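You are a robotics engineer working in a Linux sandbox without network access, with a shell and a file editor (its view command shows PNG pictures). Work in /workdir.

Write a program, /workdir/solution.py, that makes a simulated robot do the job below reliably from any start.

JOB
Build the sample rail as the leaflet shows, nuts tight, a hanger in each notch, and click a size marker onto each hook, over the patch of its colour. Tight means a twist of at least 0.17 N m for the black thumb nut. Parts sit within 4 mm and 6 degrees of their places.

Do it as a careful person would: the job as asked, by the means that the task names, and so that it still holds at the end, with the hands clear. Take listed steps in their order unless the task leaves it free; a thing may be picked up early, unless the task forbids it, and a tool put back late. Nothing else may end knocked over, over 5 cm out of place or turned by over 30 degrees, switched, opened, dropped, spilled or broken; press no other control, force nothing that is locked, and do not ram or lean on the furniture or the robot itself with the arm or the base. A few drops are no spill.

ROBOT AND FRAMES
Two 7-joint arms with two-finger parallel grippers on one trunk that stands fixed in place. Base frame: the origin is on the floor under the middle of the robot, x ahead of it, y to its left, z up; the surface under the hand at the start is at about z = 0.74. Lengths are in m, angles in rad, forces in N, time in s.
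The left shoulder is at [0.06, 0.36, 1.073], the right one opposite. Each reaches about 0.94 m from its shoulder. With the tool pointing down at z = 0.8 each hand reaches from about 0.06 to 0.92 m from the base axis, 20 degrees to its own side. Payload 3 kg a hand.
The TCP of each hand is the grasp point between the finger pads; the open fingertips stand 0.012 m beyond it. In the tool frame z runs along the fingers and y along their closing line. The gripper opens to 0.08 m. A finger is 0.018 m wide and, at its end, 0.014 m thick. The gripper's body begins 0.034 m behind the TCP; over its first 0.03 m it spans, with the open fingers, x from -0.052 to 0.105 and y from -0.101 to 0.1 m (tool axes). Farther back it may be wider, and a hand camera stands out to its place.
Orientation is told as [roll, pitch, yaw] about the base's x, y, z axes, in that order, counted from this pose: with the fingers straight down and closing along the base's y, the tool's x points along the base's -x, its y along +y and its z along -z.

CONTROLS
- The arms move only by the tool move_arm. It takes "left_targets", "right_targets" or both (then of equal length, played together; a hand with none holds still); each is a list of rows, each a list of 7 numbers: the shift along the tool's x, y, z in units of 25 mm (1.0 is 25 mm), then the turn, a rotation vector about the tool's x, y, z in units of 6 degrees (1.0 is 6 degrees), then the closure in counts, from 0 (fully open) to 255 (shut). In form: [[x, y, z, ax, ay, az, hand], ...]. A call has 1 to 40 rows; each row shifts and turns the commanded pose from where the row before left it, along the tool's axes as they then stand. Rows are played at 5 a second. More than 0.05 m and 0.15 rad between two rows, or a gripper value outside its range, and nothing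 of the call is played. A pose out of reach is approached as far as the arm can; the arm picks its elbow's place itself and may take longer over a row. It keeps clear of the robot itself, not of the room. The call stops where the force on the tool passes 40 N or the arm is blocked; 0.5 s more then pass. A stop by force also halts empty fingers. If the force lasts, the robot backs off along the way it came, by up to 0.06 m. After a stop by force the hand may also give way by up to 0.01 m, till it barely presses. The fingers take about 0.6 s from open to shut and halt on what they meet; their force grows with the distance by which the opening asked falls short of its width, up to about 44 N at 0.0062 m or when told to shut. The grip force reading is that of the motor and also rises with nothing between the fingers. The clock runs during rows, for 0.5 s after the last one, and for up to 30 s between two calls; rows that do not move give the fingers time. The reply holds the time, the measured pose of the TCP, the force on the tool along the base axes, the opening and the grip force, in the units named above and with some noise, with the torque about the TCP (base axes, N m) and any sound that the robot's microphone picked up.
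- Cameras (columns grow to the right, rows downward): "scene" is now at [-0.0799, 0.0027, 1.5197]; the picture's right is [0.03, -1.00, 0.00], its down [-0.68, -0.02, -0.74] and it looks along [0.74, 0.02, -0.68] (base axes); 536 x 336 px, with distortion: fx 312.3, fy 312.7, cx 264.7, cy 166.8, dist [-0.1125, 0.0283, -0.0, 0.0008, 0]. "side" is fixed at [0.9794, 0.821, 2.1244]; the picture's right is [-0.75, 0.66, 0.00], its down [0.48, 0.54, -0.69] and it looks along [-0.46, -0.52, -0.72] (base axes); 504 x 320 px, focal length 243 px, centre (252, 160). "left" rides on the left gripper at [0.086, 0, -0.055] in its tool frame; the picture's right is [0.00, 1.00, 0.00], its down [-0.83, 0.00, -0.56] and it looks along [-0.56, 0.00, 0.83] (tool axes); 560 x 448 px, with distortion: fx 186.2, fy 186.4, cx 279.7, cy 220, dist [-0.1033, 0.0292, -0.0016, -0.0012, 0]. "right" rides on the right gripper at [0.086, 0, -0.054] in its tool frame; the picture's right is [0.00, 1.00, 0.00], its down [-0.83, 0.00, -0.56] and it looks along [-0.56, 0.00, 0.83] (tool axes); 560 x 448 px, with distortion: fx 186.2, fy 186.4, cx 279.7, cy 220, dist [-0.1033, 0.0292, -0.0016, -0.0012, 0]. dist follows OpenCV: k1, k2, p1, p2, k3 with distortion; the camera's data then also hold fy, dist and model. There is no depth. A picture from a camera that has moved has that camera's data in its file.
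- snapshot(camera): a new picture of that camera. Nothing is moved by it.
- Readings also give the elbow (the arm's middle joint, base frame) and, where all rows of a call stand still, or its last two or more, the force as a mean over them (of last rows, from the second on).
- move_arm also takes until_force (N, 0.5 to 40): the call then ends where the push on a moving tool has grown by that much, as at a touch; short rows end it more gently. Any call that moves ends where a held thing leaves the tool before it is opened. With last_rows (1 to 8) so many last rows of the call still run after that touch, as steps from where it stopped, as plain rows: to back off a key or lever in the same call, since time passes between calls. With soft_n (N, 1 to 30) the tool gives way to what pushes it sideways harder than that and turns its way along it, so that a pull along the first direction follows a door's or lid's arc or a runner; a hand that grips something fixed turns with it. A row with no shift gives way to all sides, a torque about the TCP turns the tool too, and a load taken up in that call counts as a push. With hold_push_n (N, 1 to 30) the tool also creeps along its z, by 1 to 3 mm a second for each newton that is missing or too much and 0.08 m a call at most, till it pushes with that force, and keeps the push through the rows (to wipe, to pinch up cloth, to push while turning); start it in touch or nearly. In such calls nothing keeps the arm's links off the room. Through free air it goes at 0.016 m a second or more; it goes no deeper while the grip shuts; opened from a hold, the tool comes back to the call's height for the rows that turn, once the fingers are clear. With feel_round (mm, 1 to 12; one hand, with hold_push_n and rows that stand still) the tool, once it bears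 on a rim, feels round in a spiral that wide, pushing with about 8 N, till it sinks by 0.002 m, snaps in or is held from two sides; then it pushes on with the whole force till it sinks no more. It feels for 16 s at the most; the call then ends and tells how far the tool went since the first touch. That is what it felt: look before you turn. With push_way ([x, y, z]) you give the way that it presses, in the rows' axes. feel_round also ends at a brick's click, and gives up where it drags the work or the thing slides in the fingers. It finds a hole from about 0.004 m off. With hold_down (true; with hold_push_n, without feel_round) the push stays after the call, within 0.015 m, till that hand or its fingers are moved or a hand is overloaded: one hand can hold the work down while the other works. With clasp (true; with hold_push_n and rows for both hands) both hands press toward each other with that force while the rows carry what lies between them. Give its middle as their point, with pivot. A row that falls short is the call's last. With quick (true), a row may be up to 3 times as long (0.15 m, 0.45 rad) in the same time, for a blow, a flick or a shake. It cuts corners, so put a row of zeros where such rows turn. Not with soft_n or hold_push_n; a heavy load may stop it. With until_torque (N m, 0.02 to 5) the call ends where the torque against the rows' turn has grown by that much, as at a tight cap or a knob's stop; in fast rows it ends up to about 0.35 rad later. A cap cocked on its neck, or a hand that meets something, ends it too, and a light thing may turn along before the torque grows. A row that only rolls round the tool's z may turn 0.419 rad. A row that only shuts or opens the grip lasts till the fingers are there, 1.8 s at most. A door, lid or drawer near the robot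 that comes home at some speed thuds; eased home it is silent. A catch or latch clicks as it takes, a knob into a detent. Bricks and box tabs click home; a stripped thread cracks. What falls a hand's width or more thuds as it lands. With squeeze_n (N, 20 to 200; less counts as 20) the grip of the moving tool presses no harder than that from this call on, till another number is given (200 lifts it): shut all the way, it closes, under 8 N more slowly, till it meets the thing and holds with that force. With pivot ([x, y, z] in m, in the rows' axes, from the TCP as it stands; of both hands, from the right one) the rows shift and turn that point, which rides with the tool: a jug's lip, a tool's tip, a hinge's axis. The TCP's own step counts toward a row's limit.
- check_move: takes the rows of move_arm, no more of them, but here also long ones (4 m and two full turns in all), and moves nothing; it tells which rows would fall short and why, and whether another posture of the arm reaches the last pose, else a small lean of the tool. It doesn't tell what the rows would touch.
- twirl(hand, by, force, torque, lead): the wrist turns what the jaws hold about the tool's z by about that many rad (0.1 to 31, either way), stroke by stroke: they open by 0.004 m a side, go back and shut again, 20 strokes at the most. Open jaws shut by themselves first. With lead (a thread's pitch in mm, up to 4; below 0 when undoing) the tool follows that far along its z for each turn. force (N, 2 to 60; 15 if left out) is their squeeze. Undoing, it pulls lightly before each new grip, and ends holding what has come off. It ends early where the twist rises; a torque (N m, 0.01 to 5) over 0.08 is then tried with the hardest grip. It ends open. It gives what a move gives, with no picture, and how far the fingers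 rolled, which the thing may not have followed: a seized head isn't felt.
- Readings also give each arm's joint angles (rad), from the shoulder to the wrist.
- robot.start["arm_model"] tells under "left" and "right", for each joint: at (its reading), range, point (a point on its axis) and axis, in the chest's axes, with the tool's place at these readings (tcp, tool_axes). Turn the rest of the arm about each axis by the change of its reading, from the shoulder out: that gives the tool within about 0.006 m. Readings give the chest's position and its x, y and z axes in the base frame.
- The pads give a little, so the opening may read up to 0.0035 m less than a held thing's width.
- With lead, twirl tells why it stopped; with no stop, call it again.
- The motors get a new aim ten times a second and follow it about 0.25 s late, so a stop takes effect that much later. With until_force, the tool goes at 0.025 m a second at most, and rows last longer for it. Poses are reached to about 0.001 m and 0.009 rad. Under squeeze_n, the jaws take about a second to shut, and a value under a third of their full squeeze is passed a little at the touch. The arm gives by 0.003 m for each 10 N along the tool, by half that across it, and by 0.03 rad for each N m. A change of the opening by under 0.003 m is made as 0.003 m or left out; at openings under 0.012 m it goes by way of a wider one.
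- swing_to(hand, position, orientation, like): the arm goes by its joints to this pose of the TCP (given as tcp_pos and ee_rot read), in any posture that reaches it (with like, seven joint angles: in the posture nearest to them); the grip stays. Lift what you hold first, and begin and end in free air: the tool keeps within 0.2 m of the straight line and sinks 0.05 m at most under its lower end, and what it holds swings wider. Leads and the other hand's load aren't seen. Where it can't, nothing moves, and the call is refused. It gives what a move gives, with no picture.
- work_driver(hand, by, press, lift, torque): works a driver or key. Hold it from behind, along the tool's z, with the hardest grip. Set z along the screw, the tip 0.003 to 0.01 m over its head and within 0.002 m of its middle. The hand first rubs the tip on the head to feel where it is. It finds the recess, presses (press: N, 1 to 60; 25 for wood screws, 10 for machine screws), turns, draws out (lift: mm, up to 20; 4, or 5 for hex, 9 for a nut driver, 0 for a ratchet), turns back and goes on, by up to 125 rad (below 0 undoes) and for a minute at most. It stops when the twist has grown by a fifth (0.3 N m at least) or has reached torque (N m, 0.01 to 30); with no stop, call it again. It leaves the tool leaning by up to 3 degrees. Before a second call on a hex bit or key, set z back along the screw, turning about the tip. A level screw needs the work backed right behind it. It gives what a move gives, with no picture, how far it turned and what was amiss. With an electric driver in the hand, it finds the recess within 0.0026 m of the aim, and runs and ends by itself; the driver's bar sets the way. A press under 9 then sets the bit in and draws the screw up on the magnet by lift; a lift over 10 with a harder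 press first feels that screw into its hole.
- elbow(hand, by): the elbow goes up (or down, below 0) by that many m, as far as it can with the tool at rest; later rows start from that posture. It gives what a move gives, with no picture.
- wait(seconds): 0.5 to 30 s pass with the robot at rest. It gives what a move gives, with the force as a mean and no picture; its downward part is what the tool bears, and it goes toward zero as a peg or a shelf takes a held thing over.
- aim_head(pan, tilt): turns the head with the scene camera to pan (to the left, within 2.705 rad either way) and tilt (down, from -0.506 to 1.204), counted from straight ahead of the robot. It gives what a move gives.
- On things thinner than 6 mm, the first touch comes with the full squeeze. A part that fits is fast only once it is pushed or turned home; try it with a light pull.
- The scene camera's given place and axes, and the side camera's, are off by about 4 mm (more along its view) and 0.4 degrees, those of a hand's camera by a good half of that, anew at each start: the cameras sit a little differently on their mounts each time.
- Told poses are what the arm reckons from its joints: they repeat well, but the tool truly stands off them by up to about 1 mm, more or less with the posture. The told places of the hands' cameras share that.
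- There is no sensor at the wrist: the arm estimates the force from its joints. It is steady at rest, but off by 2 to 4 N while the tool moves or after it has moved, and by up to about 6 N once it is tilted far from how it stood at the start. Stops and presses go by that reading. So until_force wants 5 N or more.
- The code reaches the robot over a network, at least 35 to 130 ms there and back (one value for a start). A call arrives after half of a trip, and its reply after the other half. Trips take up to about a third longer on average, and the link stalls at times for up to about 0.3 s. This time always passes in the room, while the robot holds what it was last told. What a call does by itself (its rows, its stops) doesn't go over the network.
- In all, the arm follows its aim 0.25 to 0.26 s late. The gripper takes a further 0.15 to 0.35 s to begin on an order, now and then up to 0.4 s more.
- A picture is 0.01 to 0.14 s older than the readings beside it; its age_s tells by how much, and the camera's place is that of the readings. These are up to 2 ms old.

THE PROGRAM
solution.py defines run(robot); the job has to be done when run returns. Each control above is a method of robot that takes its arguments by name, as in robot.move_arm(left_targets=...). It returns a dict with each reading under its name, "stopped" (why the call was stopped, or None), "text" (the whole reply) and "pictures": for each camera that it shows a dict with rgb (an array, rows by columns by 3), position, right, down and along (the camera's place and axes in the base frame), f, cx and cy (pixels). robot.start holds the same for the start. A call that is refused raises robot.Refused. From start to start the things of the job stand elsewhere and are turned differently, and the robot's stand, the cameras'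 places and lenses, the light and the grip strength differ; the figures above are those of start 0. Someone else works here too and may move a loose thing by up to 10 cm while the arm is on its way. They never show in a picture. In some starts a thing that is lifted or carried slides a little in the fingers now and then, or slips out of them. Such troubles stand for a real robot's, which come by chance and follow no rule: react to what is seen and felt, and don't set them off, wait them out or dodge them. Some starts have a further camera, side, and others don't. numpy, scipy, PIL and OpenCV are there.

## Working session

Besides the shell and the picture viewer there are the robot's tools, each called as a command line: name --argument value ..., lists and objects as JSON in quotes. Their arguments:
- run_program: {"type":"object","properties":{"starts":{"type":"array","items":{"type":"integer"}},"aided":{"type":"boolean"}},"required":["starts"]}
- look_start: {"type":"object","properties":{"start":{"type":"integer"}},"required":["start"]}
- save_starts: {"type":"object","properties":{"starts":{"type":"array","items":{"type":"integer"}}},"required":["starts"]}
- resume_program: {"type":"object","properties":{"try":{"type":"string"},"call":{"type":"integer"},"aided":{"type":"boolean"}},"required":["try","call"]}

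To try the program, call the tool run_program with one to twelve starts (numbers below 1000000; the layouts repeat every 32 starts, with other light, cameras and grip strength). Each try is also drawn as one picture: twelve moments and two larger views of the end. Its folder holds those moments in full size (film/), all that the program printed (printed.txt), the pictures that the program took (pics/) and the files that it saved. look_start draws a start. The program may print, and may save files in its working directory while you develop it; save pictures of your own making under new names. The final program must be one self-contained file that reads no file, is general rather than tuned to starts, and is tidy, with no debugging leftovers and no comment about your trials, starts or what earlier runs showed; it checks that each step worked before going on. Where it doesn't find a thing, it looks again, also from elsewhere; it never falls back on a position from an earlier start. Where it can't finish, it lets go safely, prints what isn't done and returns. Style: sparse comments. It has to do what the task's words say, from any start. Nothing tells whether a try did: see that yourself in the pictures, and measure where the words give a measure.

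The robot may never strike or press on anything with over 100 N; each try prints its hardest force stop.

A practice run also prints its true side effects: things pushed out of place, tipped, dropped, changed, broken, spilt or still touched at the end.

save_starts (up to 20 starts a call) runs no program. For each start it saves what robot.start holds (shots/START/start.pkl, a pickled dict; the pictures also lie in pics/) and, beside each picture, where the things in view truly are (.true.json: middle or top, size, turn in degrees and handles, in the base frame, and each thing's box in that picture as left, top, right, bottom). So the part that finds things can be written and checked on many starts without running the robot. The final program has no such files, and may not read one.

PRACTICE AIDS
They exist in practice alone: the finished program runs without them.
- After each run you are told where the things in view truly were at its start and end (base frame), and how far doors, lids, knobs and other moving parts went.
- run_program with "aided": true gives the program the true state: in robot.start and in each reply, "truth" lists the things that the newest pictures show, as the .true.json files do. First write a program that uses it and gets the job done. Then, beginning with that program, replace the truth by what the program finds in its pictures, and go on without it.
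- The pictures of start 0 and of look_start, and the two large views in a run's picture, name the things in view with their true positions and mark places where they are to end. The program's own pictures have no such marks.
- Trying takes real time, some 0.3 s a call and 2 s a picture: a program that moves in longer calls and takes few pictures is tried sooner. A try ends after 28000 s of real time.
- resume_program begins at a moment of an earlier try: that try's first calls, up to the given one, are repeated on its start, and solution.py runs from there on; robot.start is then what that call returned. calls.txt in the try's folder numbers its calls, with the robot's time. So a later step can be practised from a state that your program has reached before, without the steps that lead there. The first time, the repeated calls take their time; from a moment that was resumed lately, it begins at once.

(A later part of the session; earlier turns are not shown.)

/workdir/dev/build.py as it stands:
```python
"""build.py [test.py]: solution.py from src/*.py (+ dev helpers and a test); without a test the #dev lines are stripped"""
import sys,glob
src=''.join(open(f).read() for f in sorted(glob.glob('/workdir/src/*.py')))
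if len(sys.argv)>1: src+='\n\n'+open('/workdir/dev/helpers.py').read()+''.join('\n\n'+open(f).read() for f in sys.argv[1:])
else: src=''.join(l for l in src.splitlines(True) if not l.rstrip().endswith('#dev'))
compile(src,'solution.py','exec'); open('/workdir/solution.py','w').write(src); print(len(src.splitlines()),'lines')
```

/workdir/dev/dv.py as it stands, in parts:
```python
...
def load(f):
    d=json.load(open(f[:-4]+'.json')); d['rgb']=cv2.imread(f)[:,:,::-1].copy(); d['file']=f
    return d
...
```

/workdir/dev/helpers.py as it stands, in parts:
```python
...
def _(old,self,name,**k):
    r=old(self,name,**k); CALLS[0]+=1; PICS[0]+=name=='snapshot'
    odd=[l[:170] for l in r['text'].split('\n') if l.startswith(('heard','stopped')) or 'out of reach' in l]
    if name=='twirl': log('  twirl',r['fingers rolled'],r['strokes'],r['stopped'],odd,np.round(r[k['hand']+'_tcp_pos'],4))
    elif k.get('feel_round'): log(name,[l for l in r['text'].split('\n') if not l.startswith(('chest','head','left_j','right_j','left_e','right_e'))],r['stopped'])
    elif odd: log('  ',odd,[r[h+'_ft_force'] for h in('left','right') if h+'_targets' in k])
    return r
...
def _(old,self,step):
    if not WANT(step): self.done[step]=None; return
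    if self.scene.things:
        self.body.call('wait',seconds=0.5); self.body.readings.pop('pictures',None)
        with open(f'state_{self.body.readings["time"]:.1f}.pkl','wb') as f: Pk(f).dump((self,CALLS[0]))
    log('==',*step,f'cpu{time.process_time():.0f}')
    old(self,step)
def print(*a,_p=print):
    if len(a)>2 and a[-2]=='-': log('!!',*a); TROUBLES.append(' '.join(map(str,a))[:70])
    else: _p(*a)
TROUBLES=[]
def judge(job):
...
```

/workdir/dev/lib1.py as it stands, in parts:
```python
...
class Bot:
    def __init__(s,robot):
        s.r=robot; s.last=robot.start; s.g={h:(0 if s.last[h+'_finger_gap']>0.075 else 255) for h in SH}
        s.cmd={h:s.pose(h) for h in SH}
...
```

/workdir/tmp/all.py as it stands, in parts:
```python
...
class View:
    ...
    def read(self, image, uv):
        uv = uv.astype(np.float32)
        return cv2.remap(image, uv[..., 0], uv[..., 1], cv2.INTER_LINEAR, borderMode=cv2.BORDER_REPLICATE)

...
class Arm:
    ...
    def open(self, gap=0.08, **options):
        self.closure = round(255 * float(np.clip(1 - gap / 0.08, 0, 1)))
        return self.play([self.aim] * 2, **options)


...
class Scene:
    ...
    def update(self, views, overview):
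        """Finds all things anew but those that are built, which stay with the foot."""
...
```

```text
truly, at the start (base frame, m): rail foot middle [0.78, 0.029, 0.759], turned 147.0 degrees; rail post middle [0.763, -0.25, 0.765], turned -90.0 degrees; rail post middle [0.763, -0.298, 0.765], turned -90.0 degrees; notched rail middle [0.836, -0.199, 0.765], turned 0.0 degrees; small hanger middle [0.745, 0.435, 0.812], turned -1.0 degrees; small hanger middle [0.745, 0.399, 0.812], turned -1.0 degrees; small hanger middle [0.744, 0.363, 0.812], turned -1.0 degrees; small hanger middle [0.744, 0.327, 0.812], turned -1.0 degrees; small hanger middle [0.743, 0.291, 0.812], turned -1.0 degrees; small hanger middle [0.743, 0.255, 0.812], turned -1.0 degrees; black thumb nut middle [0.933, -0.383, 0.754], turned -8.0 degrees; black thumb nut middle [0.777, -0.335, 0.754], turned 94.0 degrees; yellow size marker middle [0.797, -0.38, 0.756], turned -110.0 degrees; orange size marker middle [0.616, -0.375, 0.75], turned -64.0 degrees; red size marker middle [0.886, -0.355, 0.758], turned 0.0 degrees; purple size marker middle [0.724, -0.355, 0.758], turned 0.0 degrees
truly, at the end (base frame, m): rail foot middle [0.78, 0.029, 0.759], turned 147.0 degrees; rail post middle [0.763, -0.25, 0.765], turned -90.0 degrees; rail post middle [0.763, -0.298, 0.765], turned -90.0 degrees; notched rail middle [0.836, -0.199, 0.765], turned 0.0 degrees; small hanger middle [0.745, 0.435, 0.812], turned -1.0 degrees; small hanger middle [0.745, 0.399, 0.812], turned -1.0 degrees; small hanger middle [0.744, 0.363, 0.812], turned -1.0 degrees; small hanger middle [0.744, 0.327, 0.812], turned -1.0 degrees; small hanger middle [0.743, 0.291, 0.812], turned -1.0 degrees; small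 hanger middle [0.743, 0.255, 0.812], turned -1.0 degrees; black thumb nut middle [0.933, -0.383, 0.754], turned -8.0 degrees; black thumb nut middle [0.777, -0.335, 0.754], turned 94.0 degrees; yellow size marker middle [0.797, -0.38, 0.756], turned -110.0 degrees; orange size marker middle [0.616, -0.375, 0.75], turned -64.0 degrees; red size marker middle [0.886, -0.355, 0.758], turned 0.0 degrees; purple size marker middle [0.724, -0.355, 0.758], turned 0.0 degrees
Traceback (most recent call last):
  File "solution.py", line 1733, in run
    try: job.build()
         ~~~~~~~~~^^
  File "solution.py", line 1340, in build
    self.perform(self.to_do()[0])
    ~~~~~~~~~~~~^^^^^^^^^^^^^^^^^
  File "solution.py", line 1643, in <lambda>
    old=getattr(cls,name); setattr(cls,name,lambda self,*a,**k:f(old,self,*a,**k))
                                                               ~^^^^^^^^^^^^^^^^^
  File "solution.py", line 1694, in _
    log('==',*step,f'cpu{time.process_time():.0f}')
    ~~~^^^^^^^^^^^^^^^^^^^^^^^^^^^^^^^^^^^^^^^^^^^^
  File "solution.py", line 1629, in log
    def log(*a): print(f'{J[0].body.readings["time"]:.0f}#{CALLS[0]}p{PICS[0]}',*a,file=LOG)
                 ~~~~~^^^^^^^^^^^^^^^^^^^^^^^^^^^^^^^^^^^^^^^^^^^^^^^^^^^^^^^^^^^^^^^^^^^^^^
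TypeError: print() got an unexpected keyword argument 'file'

During handling of the above exception, another exception occurred:

Traceback (most recent call last):
  File "solution.py", line 1736, in run
    except Exception: log(traceback.format_exc()); print(traceback.format_exc()[-600:])
                      ~~~^^^^^^^^^^^^^^^^^^^^^^^^
  File "solution.py", line 1629, in log
    def log(*a): print(f'{J[0].body.readings["time"]:.0f}#{CALLS[0]}p{PICS[0]}',*a,file=LOG)
                 ~~~~~^^^^^^^^^^^^^^^^^^^^^^^^^^^^^^^^^^^^^^^^^^^^^^^^^^^^^^^^^^^^^^^^^^^^^^
TypeError: print() got an unexpected keyword argument 'file'

start 100: the program crashed; ended at 0 s after 0 calls; force stops 0; side effects: none; picture: runs/017_start100/film.png
truly, at the start (base frame, m): rail foot middle [0.739, -0.099, 0.759], turned 164.0 degrees; rail post middle [0.697, -0.351, 0.765], turned -87.0 degrees; rail post middle [0.699, -0.399, 0.765], turned -87.0 degrees; notched rail middle [0.736, -0.301, 0.765], turned 3.0 degrees; small hanger middle [0.745, 0.36, 0.812], turned 19.0 degrees; small hanger middle [0.757, 0.326, 0.812], turned 19.0 degrees; small hanger middle [0.769, 0.292, 0.812], turned 19.0 degrees; small hanger middle [0.78, 0.258, 0.812], turned 19.0 degrees; small hanger middle [0.792, 0.224, 0.812], turned 19.0 degrees; small hanger middle [0.804, 0.19, 0.812], turned 19.0 degrees; black thumb nut middle [0.867, -0.333, 0.754], turned -56.0 degrees; black thumb nut middle [0.83, -0.489, 0.748], turned 21.0 degrees; yellow size marker middle [0.771, -0.452, 0.758], turned 3.0 degrees; orange size marker middle [0.582, -0.395, 0.756], turned 125.0 degrees; red size marker middle [0.831, -0.391, 0.756], turned 27.0 degrees; purple size marker middle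 [0.63, -0.467, 0.756], turned -20.0 degrees
truly, at the end (base frame, m): rail foot middle [0.739, -0.099, 0.759], turned 164.0 degrees; rail post middle [0.697, -0.351, 0.765], turned -87.0 degrees; rail post middle [0.699, -0.399, 0.765], turned -87.0 degrees; notched rail middle [0.736, -0.301, 0.765], turned 3.0 degrees; small hanger middle [0.745, 0.36, 0.812], turned 19.0 degrees; small hanger middle [0.757, 0.326, 0.812], turned 19.0 degrees; small hanger middle [0.769, 0.292, 0.812], turned 19.0 degrees; small hanger middle [0.78, 0.258, 0.812], turned 19.0 degrees; small hanger middle [0.792, 0.224, 0.812], turned 19.0 degrees; small hanger middle [0.804, 0.19, 0.812], turned 19.0 degrees; black thumb nut middle [0.867, -0.333, 0.754], turned -56.0 degrees; black thumb nut middle [0.83, -0.489, 0.748], turned 21.0 degrees; yellow size marker middle [0.771, -0.452, 0.758], turned 3.0 degrees; orange size marker middle [0.582, -0.395, 0.756], turned 125.0 degrees; red size marker middle [0.831, -0.391, 0.756], turned 27.0 degrees; purple size marker middle [0.63, -0.467, 0.756], turned -20.0 degrees
Traceback (most recent call last):
  File "solution.py", line 1733, in run
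    try: job.build()
         ~~~~~~~~~^^
  File "solution.py", line 1340, in build
    self.perform(self.to_do()[0])
    ~~~~~~~~~~~~^^^^^^^^^^^^^^^^^
  File "solution.py", line 1643, in <lambda>
    old=getattr(cls,name); setattr(cls,name,lambda self,*a,**k:f(old,self,*a,**k))
                                                               ~^^^^^^^^^^^^^^^^^
  File "solution.py", line 1694, in _
    log('==',*step,f'cpu{time.process_time():.0f}')
    ~~~^^^^^^^^^^^^^^^^^^^^^^^^^^^^^^^^^^^^^^^^^^^^
  File "solution.py", line 1629, in log
    def log(*a): print(f'{J[0].body.readings["time"]:.0f}#{CALLS[0]}p{PICS[0]}',*a,file=LOG)
                 ~~~~~^^^^^^^^^^^^^^^^^^^^^^^^^^^^^^^^^^^^^^^^^^^^^^^^^^^^^^^^^^^^^^^^^^^^^^
TypeError: print() got an unexpected keyword argument 'file'

During handling of the above exception, another exception occurred:

Traceback (most recent call last):
  File "solution.py", line 1736, in run
    except Exception: log(traceback.format_exc()); print(traceback.format_exc()[-600:])
                      ~~~^^^^^^^^^^^^^^^^^^^^^^^^
  File "solution.py", line 1629, in log
    def log(*a): print(f'{J[0].body.readings["time"]:.0f}#{CALLS[0]}p{PICS[0]}',*a,file=LOG)
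                 ~~~~~^^^^^^^^^^^^^^^^^^^^^^^^^^^^^^^^^^^^^^^^^^^^^^^^^^^^^^^^^^^^^^^^^^^^^^
TypeError: print() got an unexpected keyword argument 'file'

start 101: the program crashed; ended at 0 s after 0 calls; force stops 0; side effects: none; picture: runs/017_start101/film.png
truly, at the start (base frame, m): rail foot middle [0.796, 0.074, 0.759], turned -167.0 degrees; rail post middle [0.766, -0.179, 0.765], turned -99.0 degrees; rail post middle [0.759, -0.226, 0.765], turned -99.0 degrees; notched rail middle [0.816, -0.138, 0.765], turned -9.0 degrees; small hanger middle [0.82, 0.512, 0.812], turned -14.0 degrees; small hanger middle [0.811, 0.477, 0.812], turned -14.0 degrees; small hanger middle [0.802, 0.442, 0.812], turned -14.0 degrees; small hanger middle [0.794, 0.407, 0.812], turned -14.0 degrees; small hanger middle [0.785, 0.372, 0.812], turned -14.0 degrees; small hanger middle [0.776, 0.337, 0.812], turned -14.0 degrees; black thumb nut middle [0.894, -0.194, 0.754], turned -148.0 degrees; black thumb nut middle [0.882, -0.256, 0.754], turned 15.0 degrees; yellow size marker middle [0.827, -0.308, 0.756], turned 79.0 degrees; orange size marker middle [0.635, -0.239, 0.756], turned 57.0 degrees; red size marker middle [0.861, -0.324, 0.756], turned -92.0 degrees; purple size marker middle [0.712, -0.291, 0.756], turned 76.0 degrees
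truly, at the end (base frame, m): rail foot middle [0.796, 0.074, 0.759], turned -167.0 degrees; rail post middle [0.766, -0.179, 0.765], turned -99.0 degrees; rail post middle [0.759, -0.226, 0.765], turned -99.0 degrees; notched rail middle [0.816, -0.138, 0.765], turned -9.0 degrees; small hanger middle [0.82, 0.512, 0.812], turned -14.0 degrees; small hanger middle [0.811, 0.477, 0.812], turned -14.0 degrees; small hanger middle [0.802, 0.442, 0.812], turned -14.0 degrees; small hanger middle [0.794, 0.407, 0.812], turned -14.0 degrees; small hanger middle [0.785, 0.372, 0.812], turned -14.0 degrees; small hanger middle [0.776, 0.337, 0.812], turned -14.0 degrees; black thumb nut middle [0.894, -0.194, 0.754], turned -148.0 degrees; black thumb nut middle [0.882, -0.256, 0.754], turned 15.0 degrees; yellow size marker middle [0.827, -0.308, 0.756], turned 79.0 degrees; orange size marker middle [0.635, -0.239, 0.756], turned 57.0 degrees; red size marker middle [0.861, -0.324, 0.756], turned -92.0 degrees; purple size marker middle [0.712, -0.291, 0.756], turned 76.0 degrees
Traceback (most recent call last):
  File "solution.py", line 1733, in run
    try: job.build()
         ~~~~~~~~~^^
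  File "solution.py", line 1340, in build
    self.perform(self.to_do()[0])
    ~~~~~~~~~~~~^^^^^^^^^^^^^^^^^
  File "solution.py", line 1643, in <lambda>
    old=getattr(cls,name); setattr(cls,name,lambda self,*a,**k:f(old,self,*a,**k))
                                                               ~^^^^^^^^^^^^^^^^^
  File "solution.py", line 1694, in _
    log('==',*step,f'cpu{time.process_time():.0f}')
    ~~~^^^^^^^^^^^^^^^^^^^^^^^^^^^^^^^^^^^^^^^^^^^^
  File "solution.py", line 1629, in log
    def log(*a): print(f'{J[0].body.readings["time"]:.0f}#{CALLS[0]}p{PICS[0]}',*a,file=LOG)
                 ~~~~~^^^^^^^^^^^^^^^^^^^^^^^^^^^^^^^^^^^^^^^^^^^^^^^^^^^^^^^^^^^^^^^^^^^^^^
TypeError: print() got an unexpected keyword argument 'file'

During handling of the above exception, another exception occurred:

Traceback (most recent call last):
  File "solution.py", line 1736, in run
    except Exception: log(traceback.format_exc()); print(traceback.format_exc()[-600:])
                      ~~~^^^^^^^^^^^^^^^^^^^^^^^^
  File "solution.py", line 1629, in log
    def log(*a): print(f'{J[0].body.readings["time"]:.0f}#{CALLS[0]}p{PICS[0]}',*a,file=LOG)
                 ~~~~~^^^^^^^^^^^^^^^^^^^^^^^^^^^^^^^^^^^^^^^^^^^^^^^^^^^^^^^^^^^^^^^^^^^^^^
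TypeError: print() got an unexpected keyword argument 'file'

start 102: the program crashed; ended at 0 s after 0 calls; force stops 0; side effects: none; picture: runs/017_start102/film.png
truly, at the start (base frame, m): rail foot middle [0.731, 0.046, 0.759], turned 52.0 degrees; rail post middle [0.713, -0.25, 0.765], turned -90.0 degrees; rail post middle [0.713, -0.298, 0.765], turned -90.0 degrees; notched rail middle [0.755, -0.202, 0.765], turned 0.0 degrees; small hanger middle [0.71, 0.469, 0.812], turned 3.0 degrees; small hanger middle [0.712, 0.433, 0.812], turned 3.0 degrees; small hanger middle [0.714, 0.397, 0.812], turned 3.0 degrees; small hanger middle [0.716, 0.361, 0.812], turned 3.0 degrees; small hanger middle [0.718, 0.325, 0.812], turned 3.0 degrees; small hanger middle [0.72, 0.289, 0.812], turned 3.0 degrees; black thumb nut middle [0.886, -0.255, 0.754], turned -75.0 degrees; black thumb nut middle [0.891, -0.362, 0.754], turned 30.0 degrees; yellow size marker middle [0.857, -0.313, 0.756], turned -111.0 degrees; orange size marker middle [0.607, -0.354, 0.756], turned -40.0 degrees; red size marker middle [0.836, -0.355, 0.758], turned 0.0 degrees; purple size marker middle [0.674, -0.355, 0.758], turned 0.0 degrees
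truly, at the end (base frame, m): rail foot middle [0.731, 0.046, 0.759], turned 52.0 degrees; rail post middle [0.713, -0.25, 0.765], turned -90.0 degrees; rail post middle [0.713, -0.298, 0.765], turned -90.0 degrees; notched rail middle [0.755, -0.202, 0.765], turned 0.0 degrees; small hanger middle [0.71, 0.469, 0.812], turned 3.0 degrees; small hanger middle [0.712, 0.433, 0.812], turned 3.0 degrees; small hanger middle [0.714, 0.397, 0.812], turned 3.0 degrees; small hanger middle [0.716, 0.361, 0.812], turned 3.0 degrees; small hanger middle [0.718, 0.325, 0.812], turned 3.0 degrees; small hanger middle [0.72, 0.289, 0.812], turned 3.0 degrees; black thumb nut middle [0.886, -0.255, 0.754], turned -75.0 degrees; black thumb nut middle [0.891, -0.362, 0.754], turned 30.0 degrees; yellow size marker middle [0.857, -0.313, 0.756], turned -111.0 degrees; orange size marker middle [0.607, -0.354, 0.756], turned -40.0 degrees; red size marker middle [0.836, -0.355, 0.758], turned 0.0 degrees; purple size marker middle [0.674, -0.355, 0.758], turned 0.0 degrees
Traceback (most recent call last):
  File "solution.py", line 1733, in run
    try: job.build()
         ~~~~~~~~~^^
  File "solution.py", line 1340, in build
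    self.perform(self.to_do()[0])
    ~~~~~~~~~~~~^^^^^^^^^^^^^^^^^
  File "solution.py", line 1643, in <lambda>
    old=getattr(cls,name); setattr(cls,name,lambda self,*a,**k:f(old,self,*a,**k))
                                                               ~^^^^^^^^^^^^^^^^^
  File "solution.py", line 1694, in _
    log('==',*step,f'cpu{time.process_time():.0f}')
    ~~~^^^^^^^^^^^^^^^^^^^^^^^^^^^^^^^^^^^^^^^^^^^^
  File "solution.py", line 1629, in log
    def log(*a): print(f'{J[0].body.readings["time"]:.0f}#{CALLS[0]}p{PICS[0]}',*a,file=LOG)
                 ~~~~~^^^^^^^^^^^^^^^^^^^^^^^^^^^^^^^^^^^^^^^^^^^^^^^^^^^^^^^^^^^^^^^^^^^^^^
TypeError: print() got an unexpected keyword argument 'file'

During handling of the above exception, another exception occurred:

Traceback (most recent call last):
  File "solution.py", line 1736, in run
    except Exception: log(traceback.format_exc()); print(traceback.format_exc()[-600:])
                      ~~~^^^^^^^^^^^^^^^^^^^^^^^^
  File "solution.py", line 1629, in log
    def log(*a): print(f'{J[0].body.readings["time"]:.0f}#{CALLS[0]}p{PICS[0]}',*a,file=LOG)
                 ~~~~~^^^^^^^^^^^^^^^^^^^^^^^^^^^^^^^^^^^^^^^^^^^^^^^^^^^^^^^^^^^^^^^^^^^^^^
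TypeError: print() got an unexpected keyword argument 'file'

start 103: the program crashed; ended at 0 s after 0 calls; force stops 0; side effects: none; picture: runs/017_start103/film.png
truly, at the start (base frame, m): rail foot middle [0.751, 0.028, 0.759], turned 103.0 degrees; rail post middle [0.713, -0.25, 0.765], turned -90.0 degrees; rail post middle [0.713, -0.298, 0.765], turned -90.0 degrees; notched rail middle [0.755, -0.202, 0.765], turned 0.0 degrees; small hanger middle [0.766, 0.456, 0.812], turned -11.0 degrees; small hanger middle [0.759, 0.421, 0.812], turned -11.0 degrees; small hanger middle [0.752, 0.386, 0.812], turned -11.0 degrees; small hanger middle [0.745, 0.35, 0.812], turned -11.0 degrees; small hanger middle [0.738, 0.315, 0.812], turned -11.0 degrees; small hanger middle [0.731, 0.28, 0.812], turned -11.0 degrees; black thumb nut middle [0.861, -0.263, 0.754], turned 57.0 degrees; black thumb nut middle [0.668, -0.394, 0.748], turned -84.0 degrees; yellow size marker middle [0.782, -0.355, 0.758], turned 0.0 degrees; orange size marker middle [0.578, -0.376, 0.753], turned 47.0 degrees; red size marker middle [0.836, -0.355, 0.758], turned 0.0 degrees; blue size marker middle [0.857, -0.321, 0.756], turned -170.0 degrees
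truly, at the end (base frame, m): rail foot middle [0.751, 0.028, 0.759], turned 103.0 degrees; rail post middle [0.713, -0.25, 0.765], turned -90.0 degrees; rail post middle [0.713, -0.298, 0.765], turned -90.0 degrees; notched rail middle [0.755, -0.202, 0.765], turned 0.0 degrees; small hanger middle [0.766, 0.456, 0.812], turned -11.0 degrees; small hanger middle [0.759, 0.421, 0.812], turned -11.0 degrees; small hanger middle [0.752, 0.386, 0.812], turned -11.0 degrees; small hanger middle [0.745, 0.35, 0.812], turned -11.0 degrees; small hanger middle [0.738, 0.315, 0.812], turned -11.0 degrees; small hanger middle [0.731, 0.28, 0.812], turned -11.0 degrees; black thumb nut middle [0.861, -0.263, 0.754], turned 57.0 degrees; black thumb nut middle [0.668, -0.394, 0.748], turned -84.0 degrees; yellow size marker middle [0.782, -0.355, 0.758], turned 0.0 degrees; orange size marker middle [0.578, -0.376, 0.753], turned 47.0 degrees; red size marker middle [0.836, -0.355, 0.758], turned 0.0 degrees; blue size marker middle [0.857, -0.321, 0.756], turned -170.0 degrees
Traceback (most recent call last):
  File "solution.py", line 1733, in run
    try: job.build()
         ~~~~~~~~~^^
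  File "solution.py", line 1340, in build
    self.perform(self.to_do()[0])
    ~~~~~~~~~~~~^^^^^^^^^^^^^^^^^
  File "solution.py", line 1643, in <lambda>
    old=getattr(cls,name); setattr(cls,name,lambda self,*a,**k:f(old,self,*a,**k))
                                                               ~^^^^^^^^^^^^^^^^^
  File "solution.py", line 1694, in _
    log('==',*step,f'cpu{time.process_time():.0f}')
    ~~~^^^^^^^^^^^^^^^^^^^^^^^^^^^^^^^^^^^^^^^^^^^^
  File "solution.py", line 1629, in log
    def log(*a): print(f'{J[0].body.readings["time"]:.0f}#{CALLS[0]}p{PICS[0]}',*a,file=LOG)
                 ~~~~~^^^^^^^^^^^^^^^^^^^^^^^^^^^^^^^^^^^^^^^^^^^^^^^^^^^^^^^^^^^^^^^^^^^^^^
TypeError: print() got an unexpected keyword argument 'file'

During handling of the above exception, another exception occurred:

Traceback (most recent call last):
  File "solution.py", line 1736, in run
    except Exception: log(traceback.format_exc()); print(traceback.format_exc()[-600:])
                      ~~~^^^^^^^^^^^^^^^^^^^^^^^^
  File "solution.py", line 1629, in log
    def log(*a): print(f'{J[0].body.readings["time"]:.0f}#{CALLS[0]}p{PICS[0]}',*a,file=LOG)
                 ~~~~~^^^^^^^^^^^^^^^^^^^^^^^^^^^^^^^^^^^^^^^^^^^^^^^^^^^^^^^^^^^^^^^^^^^^^^
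TypeError: print() got an unexpected keyword argument 'file'

start 104: the program crashed; ended at 0 s after 0 calls; force stops 0; side effects: none; picture: runs/017_start104/film.png
truly, at the start (base frame, m): rail foot middle [0.758, 0.012, 0.759], turned 38.0 degrees; rail post middle [0.713, -0.25, 0.765], turned -90.0 degrees; rail post middle [0.713, -0.298, 0.765], turned -90.0 degrees; notched rail middle [0.755, -0.202, 0.765], turned 0.0 degrees; small hanger middle [0.759, 0.462, 0.812], turned -6.0 degrees; small hanger middle [0.755, 0.426, 0.812], turned -6.0 degrees; small hanger middle [0.751, 0.39, 0.812], turned -6.0 degrees; small hanger middle [0.747, 0.354, 0.812], turned -6.0 degrees; small hanger middle [0.743, 0.319, 0.812], turned -6.0 degrees; small hanger middle [0.739, 0.283, 0.812], turned -6.0 degrees; black thumb nut middle [0.865, -0.248, 0.754], turned 180.0 degrees; black thumb nut middle [0.865, -0.302, 0.754], turned 180.0 degrees; yellow size marker middle [0.797, -0.335, 0.756], turned -104.0 degrees; orange size marker middle [0.585, -0.377, 0.754], turned 123.0 degrees; red size marker middle [0.765, -0.396, 0.753], turned 82.0 degrees; purple size marker middle [0.649, -0.395, 0.753], turned 52.0 degrees
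truly, at the end (base frame, m): rail foot middle [0.758, 0.012, 0.759], turned 38.0 degrees; rail post middle [0.713, -0.25, 0.765], turned -90.0 degrees; rail post middle [0.713, -0.298, 0.765], turned -90.0 degrees; notched rail middle [0.755, -0.202, 0.765], turned 0.0 degrees; small hanger middle [0.759, 0.462, 0.812], turned -6.0 degrees; small hanger middle [0.755, 0.426, 0.812], turned -6.0 degrees; small hanger middle [0.751, 0.39, 0.812], turned -6.0 degrees; small hanger middle [0.747, 0.354, 0.812], turned -6.0 degrees; small hanger middle [0.743, 0.319, 0.812], turned -6.0 degrees; small hanger middle [0.739, 0.283, 0.812], turned -6.0 degrees; black thumb nut middle [0.865, -0.248, 0.754], turned 180.0 degrees; black thumb nut middle [0.865, -0.302, 0.754], turned 180.0 degrees; yellow size marker middle [0.797, -0.335, 0.756], turned -104.0 degrees; orange size marker middle [0.585, -0.377, 0.754], turned 123.0 degrees; red size marker middle [0.765, -0.396, 0.753], turned 82.0 degrees; purple size marker middle [0.649, -0.395, 0.753], turned 52.0 degrees
Traceback (most recent call last):
  File "solution.py", line 1733, in run
    try: job.build()
         ~~~~~~~~~^^
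  File "solution.py", line 1340, in build
    self.perform(self.to_do()[0])
    ~~~~~~~~~~~~^^^^^^^^^^^^^^^^^
  File "solution.py", line 1643, in <lambda>
    old=getattr(cls,name); setattr(cls,name,lambda self,*a,**k:f(old,self,*a,**k))
                                                               ~^^^^^^^^^^^^^^^^^
  File "solution.py", line 1694, in _
    log('==',*step,f'cpu{time.process_time():.0f}')
    ~~~^^^^^^^^^^^^^^^^^^^^^^^^^^^^^^^^^^^^^^^^^^^^
  File "solution.py", line 1629, in log
    def log(*a): print(f'{J[0].body.readings["time"]:.0f}#{CALLS[0]}p{PICS[0]}',*a,file=LOG)
                 ~~~~~^^^^^^^^^^^^^^^^^^^^^^^^^^^^^^^^^^^^^^^^^^^^^^^^^^^^^^^^^^^^^^^^^^^^^^
TypeError: print() got an unexpected keyword argument 'file'

During handling of the above exception, another exception occurred:

Traceback (most recent call last):
  File "solution.py", line 1736, in run
    except Exception: log(traceback.format_exc()); print(traceback.format_exc()[-600:])
                      ~~~^^^^^^^^^^^^^^^^^^^^^^^^
  File "solution.py", line 1629, in log
    def log(*a): print(f'{J[0].body.readings["time"]:.0f}#{CALLS[0]}p{PICS[0]}',*a,file=LOG)
                 ~~~~~^^^^^^^^^^^^^^^^^^^^^^^^^^^^^^^^^^^^^^^^^^^^^^^^^^^^^^^^^^^^^^^^^^^^^^
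TypeError: print() got an unexpected keyword argument 'file'

start 105: the program crashed; ended at 0 s after 0 calls; force stops 0; side effects: none; picture: runs/017_start105/film.png
truly, at the start (base frame, m): rail foot middle [0.748, -0.033, 0.759], turned -177.0 degrees; rail post middle [0.728, -0.243, 0.765], turned -96.0 degrees; rail post middle [0.723, -0.291, 0.765], turned -96.0 degrees; notched rail middle [0.775, -0.2, 0.765], turned -6.0 degrees; small hanger middle [0.702, 0.468, 0.812], turned 12.0 degrees; small hanger middle [0.71, 0.433, 0.812], turned 12.0 degrees; small hanger middle [0.717, 0.398, 0.812], turned 12.0 degrees; small hanger middle [0.725, 0.363, 0.812], turned 12.0 degrees; small hanger middle [0.733, 0.328, 0.812], turned 12.0 degrees; small hanger middle [0.741, 0.293, 0.812], turned 12.0 degrees; black thumb nut middle [0.879, -0.258, 0.754], turned 174.0 degrees; black thumb nut middle [0.874, -0.311, 0.754], turned 174.0 degrees; yellow size marker middle [0.664, -0.325, 0.756], turned 29.0 degrees; orange size marker middle [0.587, -0.323, 0.753], turned 153.0 degrees; red size marker middle [0.839, -0.361, 0.758], turned -6.0 degrees; purple size marker middle [0.857, -0.391, 0.756], turned 169.0 degrees
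truly, at the end (base frame, m): rail foot middle [0.748, -0.033, 0.759], turned -177.0 degrees; rail post middle [0.728, -0.243, 0.765], turned -96.0 degrees; rail post middle [0.723, -0.291, 0.765], turned -96.0 degrees; notched rail middle [0.775, -0.2, 0.765], turned -6.0 degrees; small hanger middle [0.702, 0.468, 0.812], turned 12.0 degrees; small hanger middle [0.71, 0.433, 0.812], turned 12.0 degrees; small hanger middle [0.717, 0.398, 0.812], turned 12.0 degrees; small hanger middle [0.725, 0.363, 0.812], turned 12.0 degrees; small hanger middle [0.733, 0.328, 0.812], turned 12.0 degrees; small hanger middle [0.741, 0.293, 0.812], turned 12.0 degrees; black thumb nut middle [0.879, -0.258, 0.754], turned 174.0 degrees; black thumb nut middle [0.874, -0.311, 0.754], turned 174.0 degrees; yellow size marker middle [0.664, -0.325, 0.756], turned 29.0 degrees; orange size marker middle [0.587, -0.323, 0.753], turned 153.0 degrees; red size marker middle [0.839, -0.361, 0.758], turned -6.0 degrees; purple size marker middle [0.857, -0.391, 0.756], turned 169.0 degrees
Traceback (most recent call last):
  File "solution.py", line 1733, in run
    try: job.build()
         ~~~~~~~~~^^
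  File "solution.py", line 1340, in build
    self.perform(self.to_do()[0])
    ~~~~~~~~~~~~^^^^^^^^^^^^^^^^^
  File "solution.py", line 1643, in <lambda>
    old=getattr(cls,name); setattr(cls,name,lambda self,*a,**k:f(old,self,*a,**k))
                                                               ~^^^^^^^^^^^^^^^^^
  File "solution.py", line 1694, in _
    log('==',*step,f'cpu{time.process_time():.0f}')
    ~~~^^^^^^^^^^^^^^^^^^^^^^^^^^^^^^^^^^^^^^^^^^^^
  File "solution.py", line 1629, in log
    def log(*a): print(f'{J[0].body.readings["time"]:.0f}#{CALLS[0]}p{PICS[0]}',*a,file=LOG)
                 ~~~~~^^^^^^^^^^^^^^^^^^^^^^^^^^^^^^^^^^^^^^^^^^^^^^^^^^^^^^^^^^^^^^^^^^^^^^
TypeError: print() got an unexpected keyword argument 'file'

During handling of the above exception, another exception occurred:

Traceback (most recent call last):
  File "solution.py", line 1736, in run
    except Exception: log(traceback.format_exc()); print(traceback.format_exc()[-600:])
                      ~~~^^^^^^^^^^^^^^^^^^^^^^^^
  File "solution.py", line 1629, in log
    def log(*a): print(f'{J[0].body.readings["time"]:.0f}#{CALLS[0]}p{PICS[0]}',*a,file=LOG)
                 ~~~~~^^^^^^^^^^^^^^^^^^^^^^^^^^^^^^^^^^^^^^^^^^^^^^^^^^^^^^^^^^^^^^^^^^^^^^
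TypeError: print() got an unexpected keyword argument 'file'

start 106: the program crashed; ended at 0 s after 0 calls; force stops 0; side effects: none; picture: runs/017_start106/film.png
truly, at the start (base frame, m): rail foot middle [0.689, -0.064, 0.759], turned -104.0 degrees; rail post middle [0.713, -0.35, 0.765], turned -90.0 degrees; rail post middle [0.713, -0.398, 0.765], turned -90.0 degrees; notched rail middle [0.755, -0.302, 0.765], turned 0.0 degrees; small hanger middle [0.712, 0.37, 0.812], turned 3.0 degrees; small hanger middle [0.714, 0.334, 0.812], turned 3.0 degrees; small hanger middle [0.716, 0.298, 0.812], turned 3.0 degrees; small hanger middle [0.717, 0.262, 0.812], turned 3.0 degrees; small hanger middle [0.719, 0.226, 0.812], turned 3.0 degrees; small hanger middle [0.721, 0.19, 0.812], turned 3.0 degrees; black thumb nut middle [0.865, -0.348, 0.754], turned 180.0 degrees; black thumb nut middle [0.844, -0.391, 0.754], turned 9.0 degrees; yellow size marker middle [0.643, -0.492, 0.754], turned 118.0 degrees; orange size marker middle [0.578, -0.382, 0.753], turned 135.0 degrees; red size marker middle [0.879, -0.472, 0.756], turned 42.0 degrees; purple size marker middle [0.694, -0.5, 0.752], turned 80.0 degrees
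truly, at the end (base frame, m): rail foot middle [0.689, -0.064, 0.759], turned -104.0 degrees; rail post middle [0.713, -0.35, 0.765], turned -90.0 degrees; rail post middle [0.713, -0.398, 0.765], turned -90.0 degrees; notched rail middle [0.755, -0.302, 0.765], turned 0.0 degrees; small hanger middle [0.712, 0.37, 0.812], turned 3.0 degrees; small hanger middle [0.714, 0.334, 0.812], turned 3.0 degrees; small hanger middle [0.716, 0.298, 0.812], turned 3.0 degrees; small hanger middle [0.717, 0.262, 0.812], turned 3.0 degrees; small hanger middle [0.719, 0.226, 0.812], turned 3.0 degrees; small hanger middle [0.721, 0.19, 0.812], turned 3.0 degrees; black thumb nut middle [0.865, -0.348, 0.754], turned 180.0 degrees; black thumb nut middle [0.844, -0.391, 0.754], turned 9.0 degrees; yellow size marker middle [0.643, -0.492, 0.754], turned 118.0 degrees; orange size marker middle [0.578, -0.382, 0.753], turned 135.0 degrees; red size marker middle [0.879, -0.472, 0.756], turned 42.0 degrees; purple size marker middle [0.694, -0.5, 0.752], turned 80.0 degrees
Traceback (most recent call last):
  File "solution.py", line 1733, in run
    try: job.build()
         ~~~~~~~~~^^
  File "solution.py", line 1340, in build
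    self.perform(self.to_do()[0])
    ~~~~~~~~~~~~^^^^^^^^^^^^^^^^^
  File "solution.py", line 1643, in <lambda>
    old=getattr(cls,name); setattr(cls,name,lambda self,*a,**k:f(old,self,*a,**k))
                                                               ~^^^^^^^^^^^^^^^^^
  File "solution.py", line 1694, in _
    log('==',*step,f'cpu{time.process_time():.0f}')
    ~~~^^^^^^^^^^^^^^^^^^^^^^^^^^^^^^^^^^^^^^^^^^^^
  File "solution.py", line 1629, in log
    def log(*a): print(f'{J[0].body.readings["time"]:.0f}#{CALLS[0]}p{PICS[0]}',*a,file=LOG)
                 ~~~~~^^^^^^^^^^^^^^^^^^^^^^^^^^^^^^^^^^^^^^^^^^^^^^^^^^^^^^^^^^^^^^^^^^^^^^
TypeError: print() got an unexpected keyword argument 'file'

During handling of the above exception, another exception occurred:

Traceback (most recent call last):
  File "solution.py", line 1736, in run
    except Exception: log(traceback.format_exc()); print(traceback.format_exc()[-600:])
                      ~~~^^^^^^^^^^^^^^^^^^^^^^^^
  File "solution.py", line 1629, in log
    def log(*a): print(f'{J[0].body.readings["time"]:.0f}#{CALLS[0]}p{PICS[0]}',*a,file=LOG)
                 ~~~~~^^^^^^^^^^^^^^^^^^^^^^^^^^^^^^^^^^^^^^^^^^^^^^^^^^^^^^^^^^^^^^^^^^^^^^
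TypeError: print() got an unexpected keyword argument 'file'

start 108: the program crashed; ended at 0 s after 0 calls; force stops 0; side effects: none; picture: runs/017_start108/film.png
truly, at the start (base frame, m): rail foot middle [0.727, 0.081, 0.759], turned -106.0 degrees; rail post middle [0.713, -0.2, 0.765], turned -90.0 degrees; rail post middle [0.713, -0.248, 0.765], turned -90.0 degrees; notched rail middle [0.755, -0.152, 0.765], turned 0.0 degrees; small hanger middle [0.744, 0.512, 0.812], turned -12.0 degrees; small hanger middle [0.737, 0.477, 0.812], turned -12.0 degrees; small hanger middle [0.729, 0.442, 0.812], turned -12.0 degrees; small hanger middle [0.722, 0.406, 0.812], turned -12.0 degrees; small hanger middle [0.715, 0.371, 0.812], turned -12.0 degrees; small hanger middle [0.707, 0.336, 0.812], turned -12.0 degrees; black thumb nut middle [0.865, -0.198, 0.754], turned 180.0 degrees; black thumb nut middle [0.882, -0.267, 0.754], turned -98.0 degrees; yellow size marker middle [0.756, -0.347, 0.753], turned 115.0 degrees; orange size marker middle [0.601, -0.334, 0.756], turned -28.0 degrees; red size marker middle [0.816, -0.32, 0.756], turned 159.0 degrees; purple size marker middle [0.888, -0.32, 0.756], turned -85.0 degrees
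truly, at the end (base frame, m): rail foot middle [0.727, 0.081, 0.759], turned -106.0 degrees; rail post middle [0.713, -0.2, 0.765], turned -90.0 degrees; rail post middle [0.713, -0.248, 0.765], turned -90.0 degrees; notched rail middle [0.755, -0.152, 0.765], turned 0.0 degrees; small hanger middle [0.744, 0.512, 0.812], turned -12.0 degrees; small hanger middle [0.737, 0.477, 0.812], turned -12.0 degrees; small hanger middle [0.729, 0.442, 0.812], turned -12.0 degrees; small hanger middle [0.722, 0.406, 0.812], turned -12.0 degrees; small hanger middle [0.715, 0.371, 0.812], turned -12.0 degrees; small hanger middle [0.707, 0.336, 0.812], turned -12.0 degrees; black thumb nut middle [0.865, -0.198, 0.754], turned 180.0 degrees; black thumb nut middle [0.882, -0.267, 0.754], turned -98.0 degrees; yellow size marker middle [0.756, -0.347, 0.753], turned 115.0 degrees; orange size marker middle [0.601, -0.334, 0.756], turned -28.0 degrees; red size marker middle [0.816, -0.32, 0.756], turned 159.0 degrees; purple size marker middle [0.888, -0.32, 0.756], turned -85.0 degrees
Traceback (most recent call last):
  File "solution.py", line 1733, in run
    try: job.build()
         ~~~~~~~~~^^
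  File "solution.py", line 1340, in build
    self.perform(self.to_do()[0])
    ~~~~~~~~~~~~^^^^^^^^^^^^^^^^^
  File "solution.py", line 1643, in <lambda>
    old=getattr(cls,name); setattr(cls,name,lambda self,*a,**k:f(old,self,*a,**k))
                                                               ~^^^^^^^^^^^^^^^^^
  File "solution.py", line 1694, in _
    log('==',*step,f'cpu{time.process_time():.0f}')
    ~~~^^^^^^^^^^^^^^^^^^^^^^^^^^^^^^^^^^^^^^^^^^^^
  File "solution.py", line 1629, in log
    def log(*a): print(f'{J[0].body.readings["time"]:.0f}#{CALLS[0]}p{PICS[0]}',*a,file=LOG)
                 ~~~~~^^^^^^^^^^^^^^^^^^^^^^^^^^^^^^^^^^^^^^^^^^^^^^^^^^^^^^^^^^^^^^^^^^^^^^
TypeError: print() got an unexpected keyword argument 'file'

During handling of the above exception, another exception occurred:

Traceback (most recent call last):
  File "solution.py", line 1736, in run
    except Exception: log(traceback.format_exc()); print(traceback.format_exc()[-600:])
                      ~~~^^^^^^^^^^^^^^^^^^^^^^^^
  File "solution.py", line 1629, in log
    def log(*a): print(f'{J[0].body.readings["time"]:.0f}#{CALLS[0]}p{PICS[0]}',*a,file=LOG)
                 ~~~~~^^^^^^^^^^^^^^^^^^^^^^^^^^^^^^^^^^^^^^^^^^^^^^^^^^^^^^^^^^^^^^^^^^^^^^
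TypeError: print() got an unexpected keyword argument 'file'
```

```bash
cd /workdir && python - <<'EOF'
s=open('dev/helpers.py').read()
s=s.replace("def print(*a,_p=print):","def print(*a,_p=print,**k):").replace("    if len(a)>2 and a[-2]=='-':","    if not k and len(a)>2 and isinstance(a[-1],Trouble):").replace("    else: _p(*a)\n","    else: _p(*a,**k)\n")
open('dev/helpers.py','w').write(s)
EOF
cat > dev/smoke.py <<'EOF'
"""runs solution.py against a kinematic dummy (pictures never change): catches plain Python errors"""
import pickle,runpy,os,json,numpy as np,sys
from scipy.spatial.transform import Rotation as R
os.makedirs('/workdir/tmp/smoke',exist_ok=True); os.chdir('/workdir/tmp/smoke')
D=np.diag([-1.,1,-1])
class Robot:
    class Refused(Exception): pass
    def __init__(s):
        s.start=pickle.load(open('/workdir/shots/0/start.pkl','rb')); s.r={k:v for k,v in s.start.items() if k!='pictures'}; s.r.update(text='',stopped=None); s.n=0
        s.r['truth']=json.load(open('/workdir/shots/0/pics/000_scene.true.json'))['things']
    def rep(s,**k):
        s.n+=1; s.r['time']+=1
        if s.n>int(sys.argv[1] if sys.argv[1:] else 60): raise s.Refused('enough')
        return dict(s.r,**k)
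    def move_arm(s,**k):
        for h in('left','right'):
            for row in k.get(h+'_targets',[]):
                M=R.from_euler('xyz',s.r[h+'_ee_rot']).as_matrix()@D
                s.r[h+'_tcp_pos']=(np.array(s.r[h+'_tcp_pos'])+M@np.array(row[:3])*.025).tolist()
                s.r[h+'_ee_rot']=R.from_matrix(M@R.from_rotvec(np.radians(row[3:6])*6).as_matrix()@D).as_euler('xyz').tolist()
                s.r[h+'_finger_gap']=.08*(1-row[6]/255)
        return s.rep()
    def snapshot(s,camera): return s.rep(pictures={camera:s.start['pictures'][camera]})
    def wait(s,seconds): return s.rep()
runpy.run_path('/workdir/solution.py')['run'](Robot())
if os.path.exists('log.txt'): print(''.join(l[:160]+'\n'*(len(l)>160) for l in open('log.txt').readlines()[-8:]))
EOF
python dev/build.py tests/all.py && timeout 300 python dev/smoke.py 40 2>&1 | tail -22 | cut -c1-200; rm -rf runs/017*
```

```text
1739 lines
Not done: [('foot',)]
53, in play
    reply = self.body.call('move_arm', **{f'{self.side}_targets': rows[k:k + 40]}, **options)
  File "/workdir/solution.py", line 1643, in <lambda>
    old=getattr(cls,name); setattr(cls,name,lambda self,*a,**k:f(old,self,*a,**k))
                                                               ~^^^^^^^^^^^^^^^^^
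  File "/workdir/solution.py", line 1647, in _
    r=old(self,name,**k); CALLS[0]+=1; PICS[0]+=name=='snapshot'
  File "/workdir/solution.py", line 691, in call
    raise Trouble(f'{name} was refused: {refusal}') from refusal
<run_path>.Trouble: move_arm was refused: enough

    old=getattr(cls,name); setattr(cls,name,lambda self,*a,**k:f(old,self,*a,**k))
                                                               ~^^^^^^^^^^^^^^^^^
  File "/workdir/solution.py", line 1647, in _
    r=old(self,name,**k); CALLS[0]+=1; PICS[0]+=name=='snapshot'
  File "/workdir/solution.py", line 691, in call
    raise Trouble(f'{name} was refused: {refusal}') from refusal
<run_path>.Trouble: move_arm was refused: enough
```

run_program --starts '[96,98,101]' --aided true

```text
start 96: the program ran to its end; ended at 459 s after 235 calls; force stops 4, the hardest at 64 N; side effects: none; picture: runs/018_start96/film.png
truly, at the start (base frame, m): rail foot middle [0.762, 0.08, 0.759], turned 147.0 degrees; rail post middle [0.713, -0.25, 0.765], turned -90.0 degrees; rail post middle [0.713, -0.298, 0.765], turned -90.0 degrees; notched rail middle [0.731, -0.137, 0.749], turned -1.0 degrees; small hanger middle [0.734, 0.453, 0.812], turned 1.0 degrees; small hanger middle [0.734, 0.417, 0.812], turned 1.0 degrees; small hanger middle [0.735, 0.381, 0.812], turned 1.0 degrees; small hanger middle [0.736, 0.345, 0.812], turned 1.0 degrees; small hanger middle [0.737, 0.309, 0.812], turned 1.0 degrees; small hanger middle [0.738, 0.273, 0.812], turned 1.0 degrees; black thumb nut middle [0.832, -0.273, 0.754], turned -174.0 degrees; black thumb nut middle [0.85, -0.321, 0.754], turned -88.0 degrees; yellow size marker middle [0.897, -0.314, 0.756], turned 62.0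 degrees; orange size marker middle [0.62, -0.355, 0.758], turned 0.0 degrees; red size marker middle [0.808, -0.382, 0.756], turned -32.0 degrees; purple size marker middle [0.68, -0.369, 0.756], turned -45.0 degrees
truly, at the end (base frame, m): rail foot middle [0.623, 0.089, 0.758], turned 139.0 degrees; rail post middle [0.713, -0.25, 0.765], turned -90.0 degrees; rail post middle [0.713, -0.298, 0.765], turned -90.0 degrees; notched rail middle [0.731, -0.137, 0.749], turned -1.0 degrees; small hanger middle [0.734, 0.453, 0.812], turned 1.0 degrees; small hanger middle [0.734, 0.417, 0.812], turned 1.0 degrees; small hanger middle [0.735, 0.381, 0.812], turned 1.0 degrees; small hanger middle [0.736, 0.345, 0.812], turned 1.0 degrees; small hanger middle [0.737, 0.309, 0.812], turned 1.0 degrees; small hanger middle [0.738, 0.273, 0.812], turned 1.0 degrees; black thumb nut middle [0.832, -0.273, 0.754], turned -174.0 degrees; black thumb nut middle [0.85, -0.321, 0.754], turned -88.0 degrees; yellow size marker middle [0.897, -0.314, 0.756], turned 62.0 degrees; orange size marker middle [0.62, -0.355, 0.758], turned 0.0 degrees; red size marker middle [0.808, -0.382, 0.756], turned -32.0 degrees; purple size marker middle [0.68, -0.369, 0.756], turned -45.0 degrees
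Not done: [('foot',)]
JUDGE ['post[-142.0, 197.0, -77.0]a41t90', 'nut[-247.0, 136.0, -175.0]a0t0', 'post[-438.0, 197.0, -77.0]a41t90', 'nut[-543.0, 136.0, -175.0]a0t0'] {'pos': 0, 'ang': 0} ['foot - the foot did not follow', 'foot - the foot did not follow', 'foot - the foot did not follow', 'foot - the foot did not follow', 'foot - the foot did not follow']

start 98: the program ran to its end; ended at 707 s after 284 calls; force stops 0; side effects: none; picture: runs/018_start98/film.png
truly, at the start (base frame, m): rail foot middle [0.72, 0.043, 0.759], turned -88.0 degrees; rail post middle [0.752, -0.251, 0.765], turned -92.0 degrees; rail post middle [0.75, -0.299, 0.765], turned -92.0 degrees; notched rail middle [0.795, -0.204, 0.765], turned -2.0 degrees; small hanger middle [0.829, 0.453, 0.812], turned -10.0 degrees; small hanger middle [0.823, 0.417, 0.812], turned -10.0 degrees; small hanger middle [0.816, 0.382, 0.812], turned -10.0 degrees; small hanger middle [0.81, 0.346, 0.812], turned -10.0 degrees; small hanger middle [0.803, 0.311, 0.812], turned -10.0 degrees; small hanger middle [0.797, 0.276, 0.812], turned -10.0 degrees; black thumb nut middle [0.904, -0.253, 0.754], turned 178.0 degrees; black thumb nut middle [0.807, -0.385, 0.754], turned -18.0 degrees; yellow size marker middle [0.8, -0.339, 0.756], turned -90.0 degrees; orange size marker middle [0.631, -0.304, 0.756], turned 37.0 degrees; red size marker middle [0.871, -0.359, 0.758], turned -2.0 degrees; purple size marker middle [0.768, -0.41, 0.75], turned -162.0 degrees
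truly, at the end (base frame, m): rail foot middle [0.682, 0.038, 0.759], turned -74.0 degrees; rail post middle [0.64, 0.18, 0.842], turned 15.0 degrees; rail post middle [0.723, -0.104, 0.842], turned 16.0 degrees; notched rail middle [0.683, 0.038, 0.918], turned 106.0 degrees; small hanger middle [0.829, 0.453, 0.812], turned -10.0 degrees; small hanger middle [0.823, 0.417, 0.812], turned -10.0 degrees; small hanger middle [0.816, 0.382, 0.812], turned -10.0 degrees; small hanger middle [0.81, 0.346, 0.812], turned -10.0 degrees; small hanger middle [0.803, 0.311, 0.812], turned -10.0 degrees; small hanger middle [0.797, 0.276, 0.812], turned -10.0 degrees; black thumb nut middle [0.64, 0.18, 0.929], turned -77.0 degrees; yellow size marker middle [0.8, -0.339, 0.756], turned -90.0 degrees; orange size marker middle [0.631, -0.304, 0.756], turned 37.0 degrees; red size marker middle [0.871, -0.359, 0.758], turned -2.0 degrees; purple size marker middle [0.768, -0.41, 0.75], turned -162.0 degrees; blue size marker middle [0.925, -0.361, 0.758], turned -2.0 degrees
Not done: [('nut', 2)]
JUDGE ['nut[-296.0, -1.0, 0.0]a0t0', 'hanger0[-97.0, 176.0, -60.0]a26t0', 'yellow[495.0, 10.0, -184.0]a74t90', 'hanger1[-137.0, 176.0, -60.0]a26t0'] {'pos': np.float64(1.2), 'ang': 1} ['nut 2 - the right arm was stopped: stopped in row 14 (right hand): the', 'nut 2 - no nut is to be seen', 'nut 2 - no nut is to be seen', 'nut 2 - no nut is to be seen', 'nut 2 - no nut is to be seen']

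start 101: the program ran to its end; ended at 312 s after 161 calls; force stops 5, the hardest at 61 N; side effects: none; picture: runs/018_start101/film.png
truly, at the start (base frame, m): rail foot middle [0.796, 0.074, 0.759], turned -167.0 degrees; rail post middle [0.766, -0.179, 0.765], turned -99.0 degrees; rail post middle [0.759, -0.226, 0.765], turned -99.0 degrees; notched rail middle [0.816, -0.138, 0.765], turned -9.0 degrees; small hanger middle [0.82, 0.512, 0.812], turned -14.0 degrees; small hanger middle [0.811, 0.477, 0.812], turned -14.0 degrees; small hanger middle [0.802, 0.442, 0.812], turned -14.0 degrees; small hanger middle [0.794, 0.407, 0.812], turned -14.0 degrees; small hanger middle [0.785, 0.372, 0.812], turned -14.0 degrees; small hanger middle [0.776, 0.337, 0.812], turned -14.0 degrees; black thumb nut middle [0.894, -0.194, 0.754], turned -148.0 degrees; black thumb nut middle [0.882, -0.256, 0.754], turned 15.0 degrees; yellow size marker middle [0.827, -0.308, 0.756], turned 79.0 degrees; orange size marker middle [0.635, -0.239, 0.756], turned 57.0 degrees; red size marker middle [0.861, -0.324, 0.756], turned -92.0 degrees; purple size marker middle [0.712, -0.291, 0.756], turned 76.0 degrees
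truly, at the end (base frame, m): rail foot middle [0.709, 0.026, 0.758], turned -157.0 degrees; rail post middle [0.766, -0.179, 0.765], turned -99.0 degrees; rail post middle [0.759, -0.226, 0.765], turned -99.0 degrees; notched rail middle [0.816, -0.138, 0.765], turned -9.0 degrees; small hanger middle [0.82, 0.512, 0.812], turned -14.0 degrees; small hanger middle [0.811, 0.477, 0.812], turned -14.0 degrees; small hanger middle [0.802, 0.442, 0.812], turned -14.0 degrees; small hanger middle [0.794, 0.407, 0.812], turned -14.0 degrees; small hanger middle [0.785, 0.372, 0.812], turned -14.0 degrees; small hanger middle [0.776, 0.337, 0.812], turned -14.0 degrees; black thumb nut middle [0.894, -0.194, 0.754], turned -148.0 degrees; black thumb nut middle [0.882, -0.256, 0.754], turned 15.0 degrees; yellow size marker middle [0.827, -0.308, 0.756], turned 79.0 degrees; orange size marker middle [0.635, -0.239, 0.756], turned 57.0 degrees; red size marker middle [0.861, -0.324, 0.756], turned -92.0 degrees; purple size marker middle [0.712, -0.291, 0.756], turned 76.0 degrees
Not done: [('foot',)]
JUDGE ['post[176.0, 211.0, -77.0]a32t90', 'nut[64.0, 275.0, -175.0]a0t0', 'post[-120.0, 211.0, -77.0]a32t90', 'nut[-232.0, 275.0, -175.0]a0t0'] {'pos': 0, 'ang': 0} ['foot - the foot did not follow', 'foot - the foot did not follow', 'foot - the foot did not follow', 'foot - the foot did not follow', 'foot - the foot did not follow']
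```

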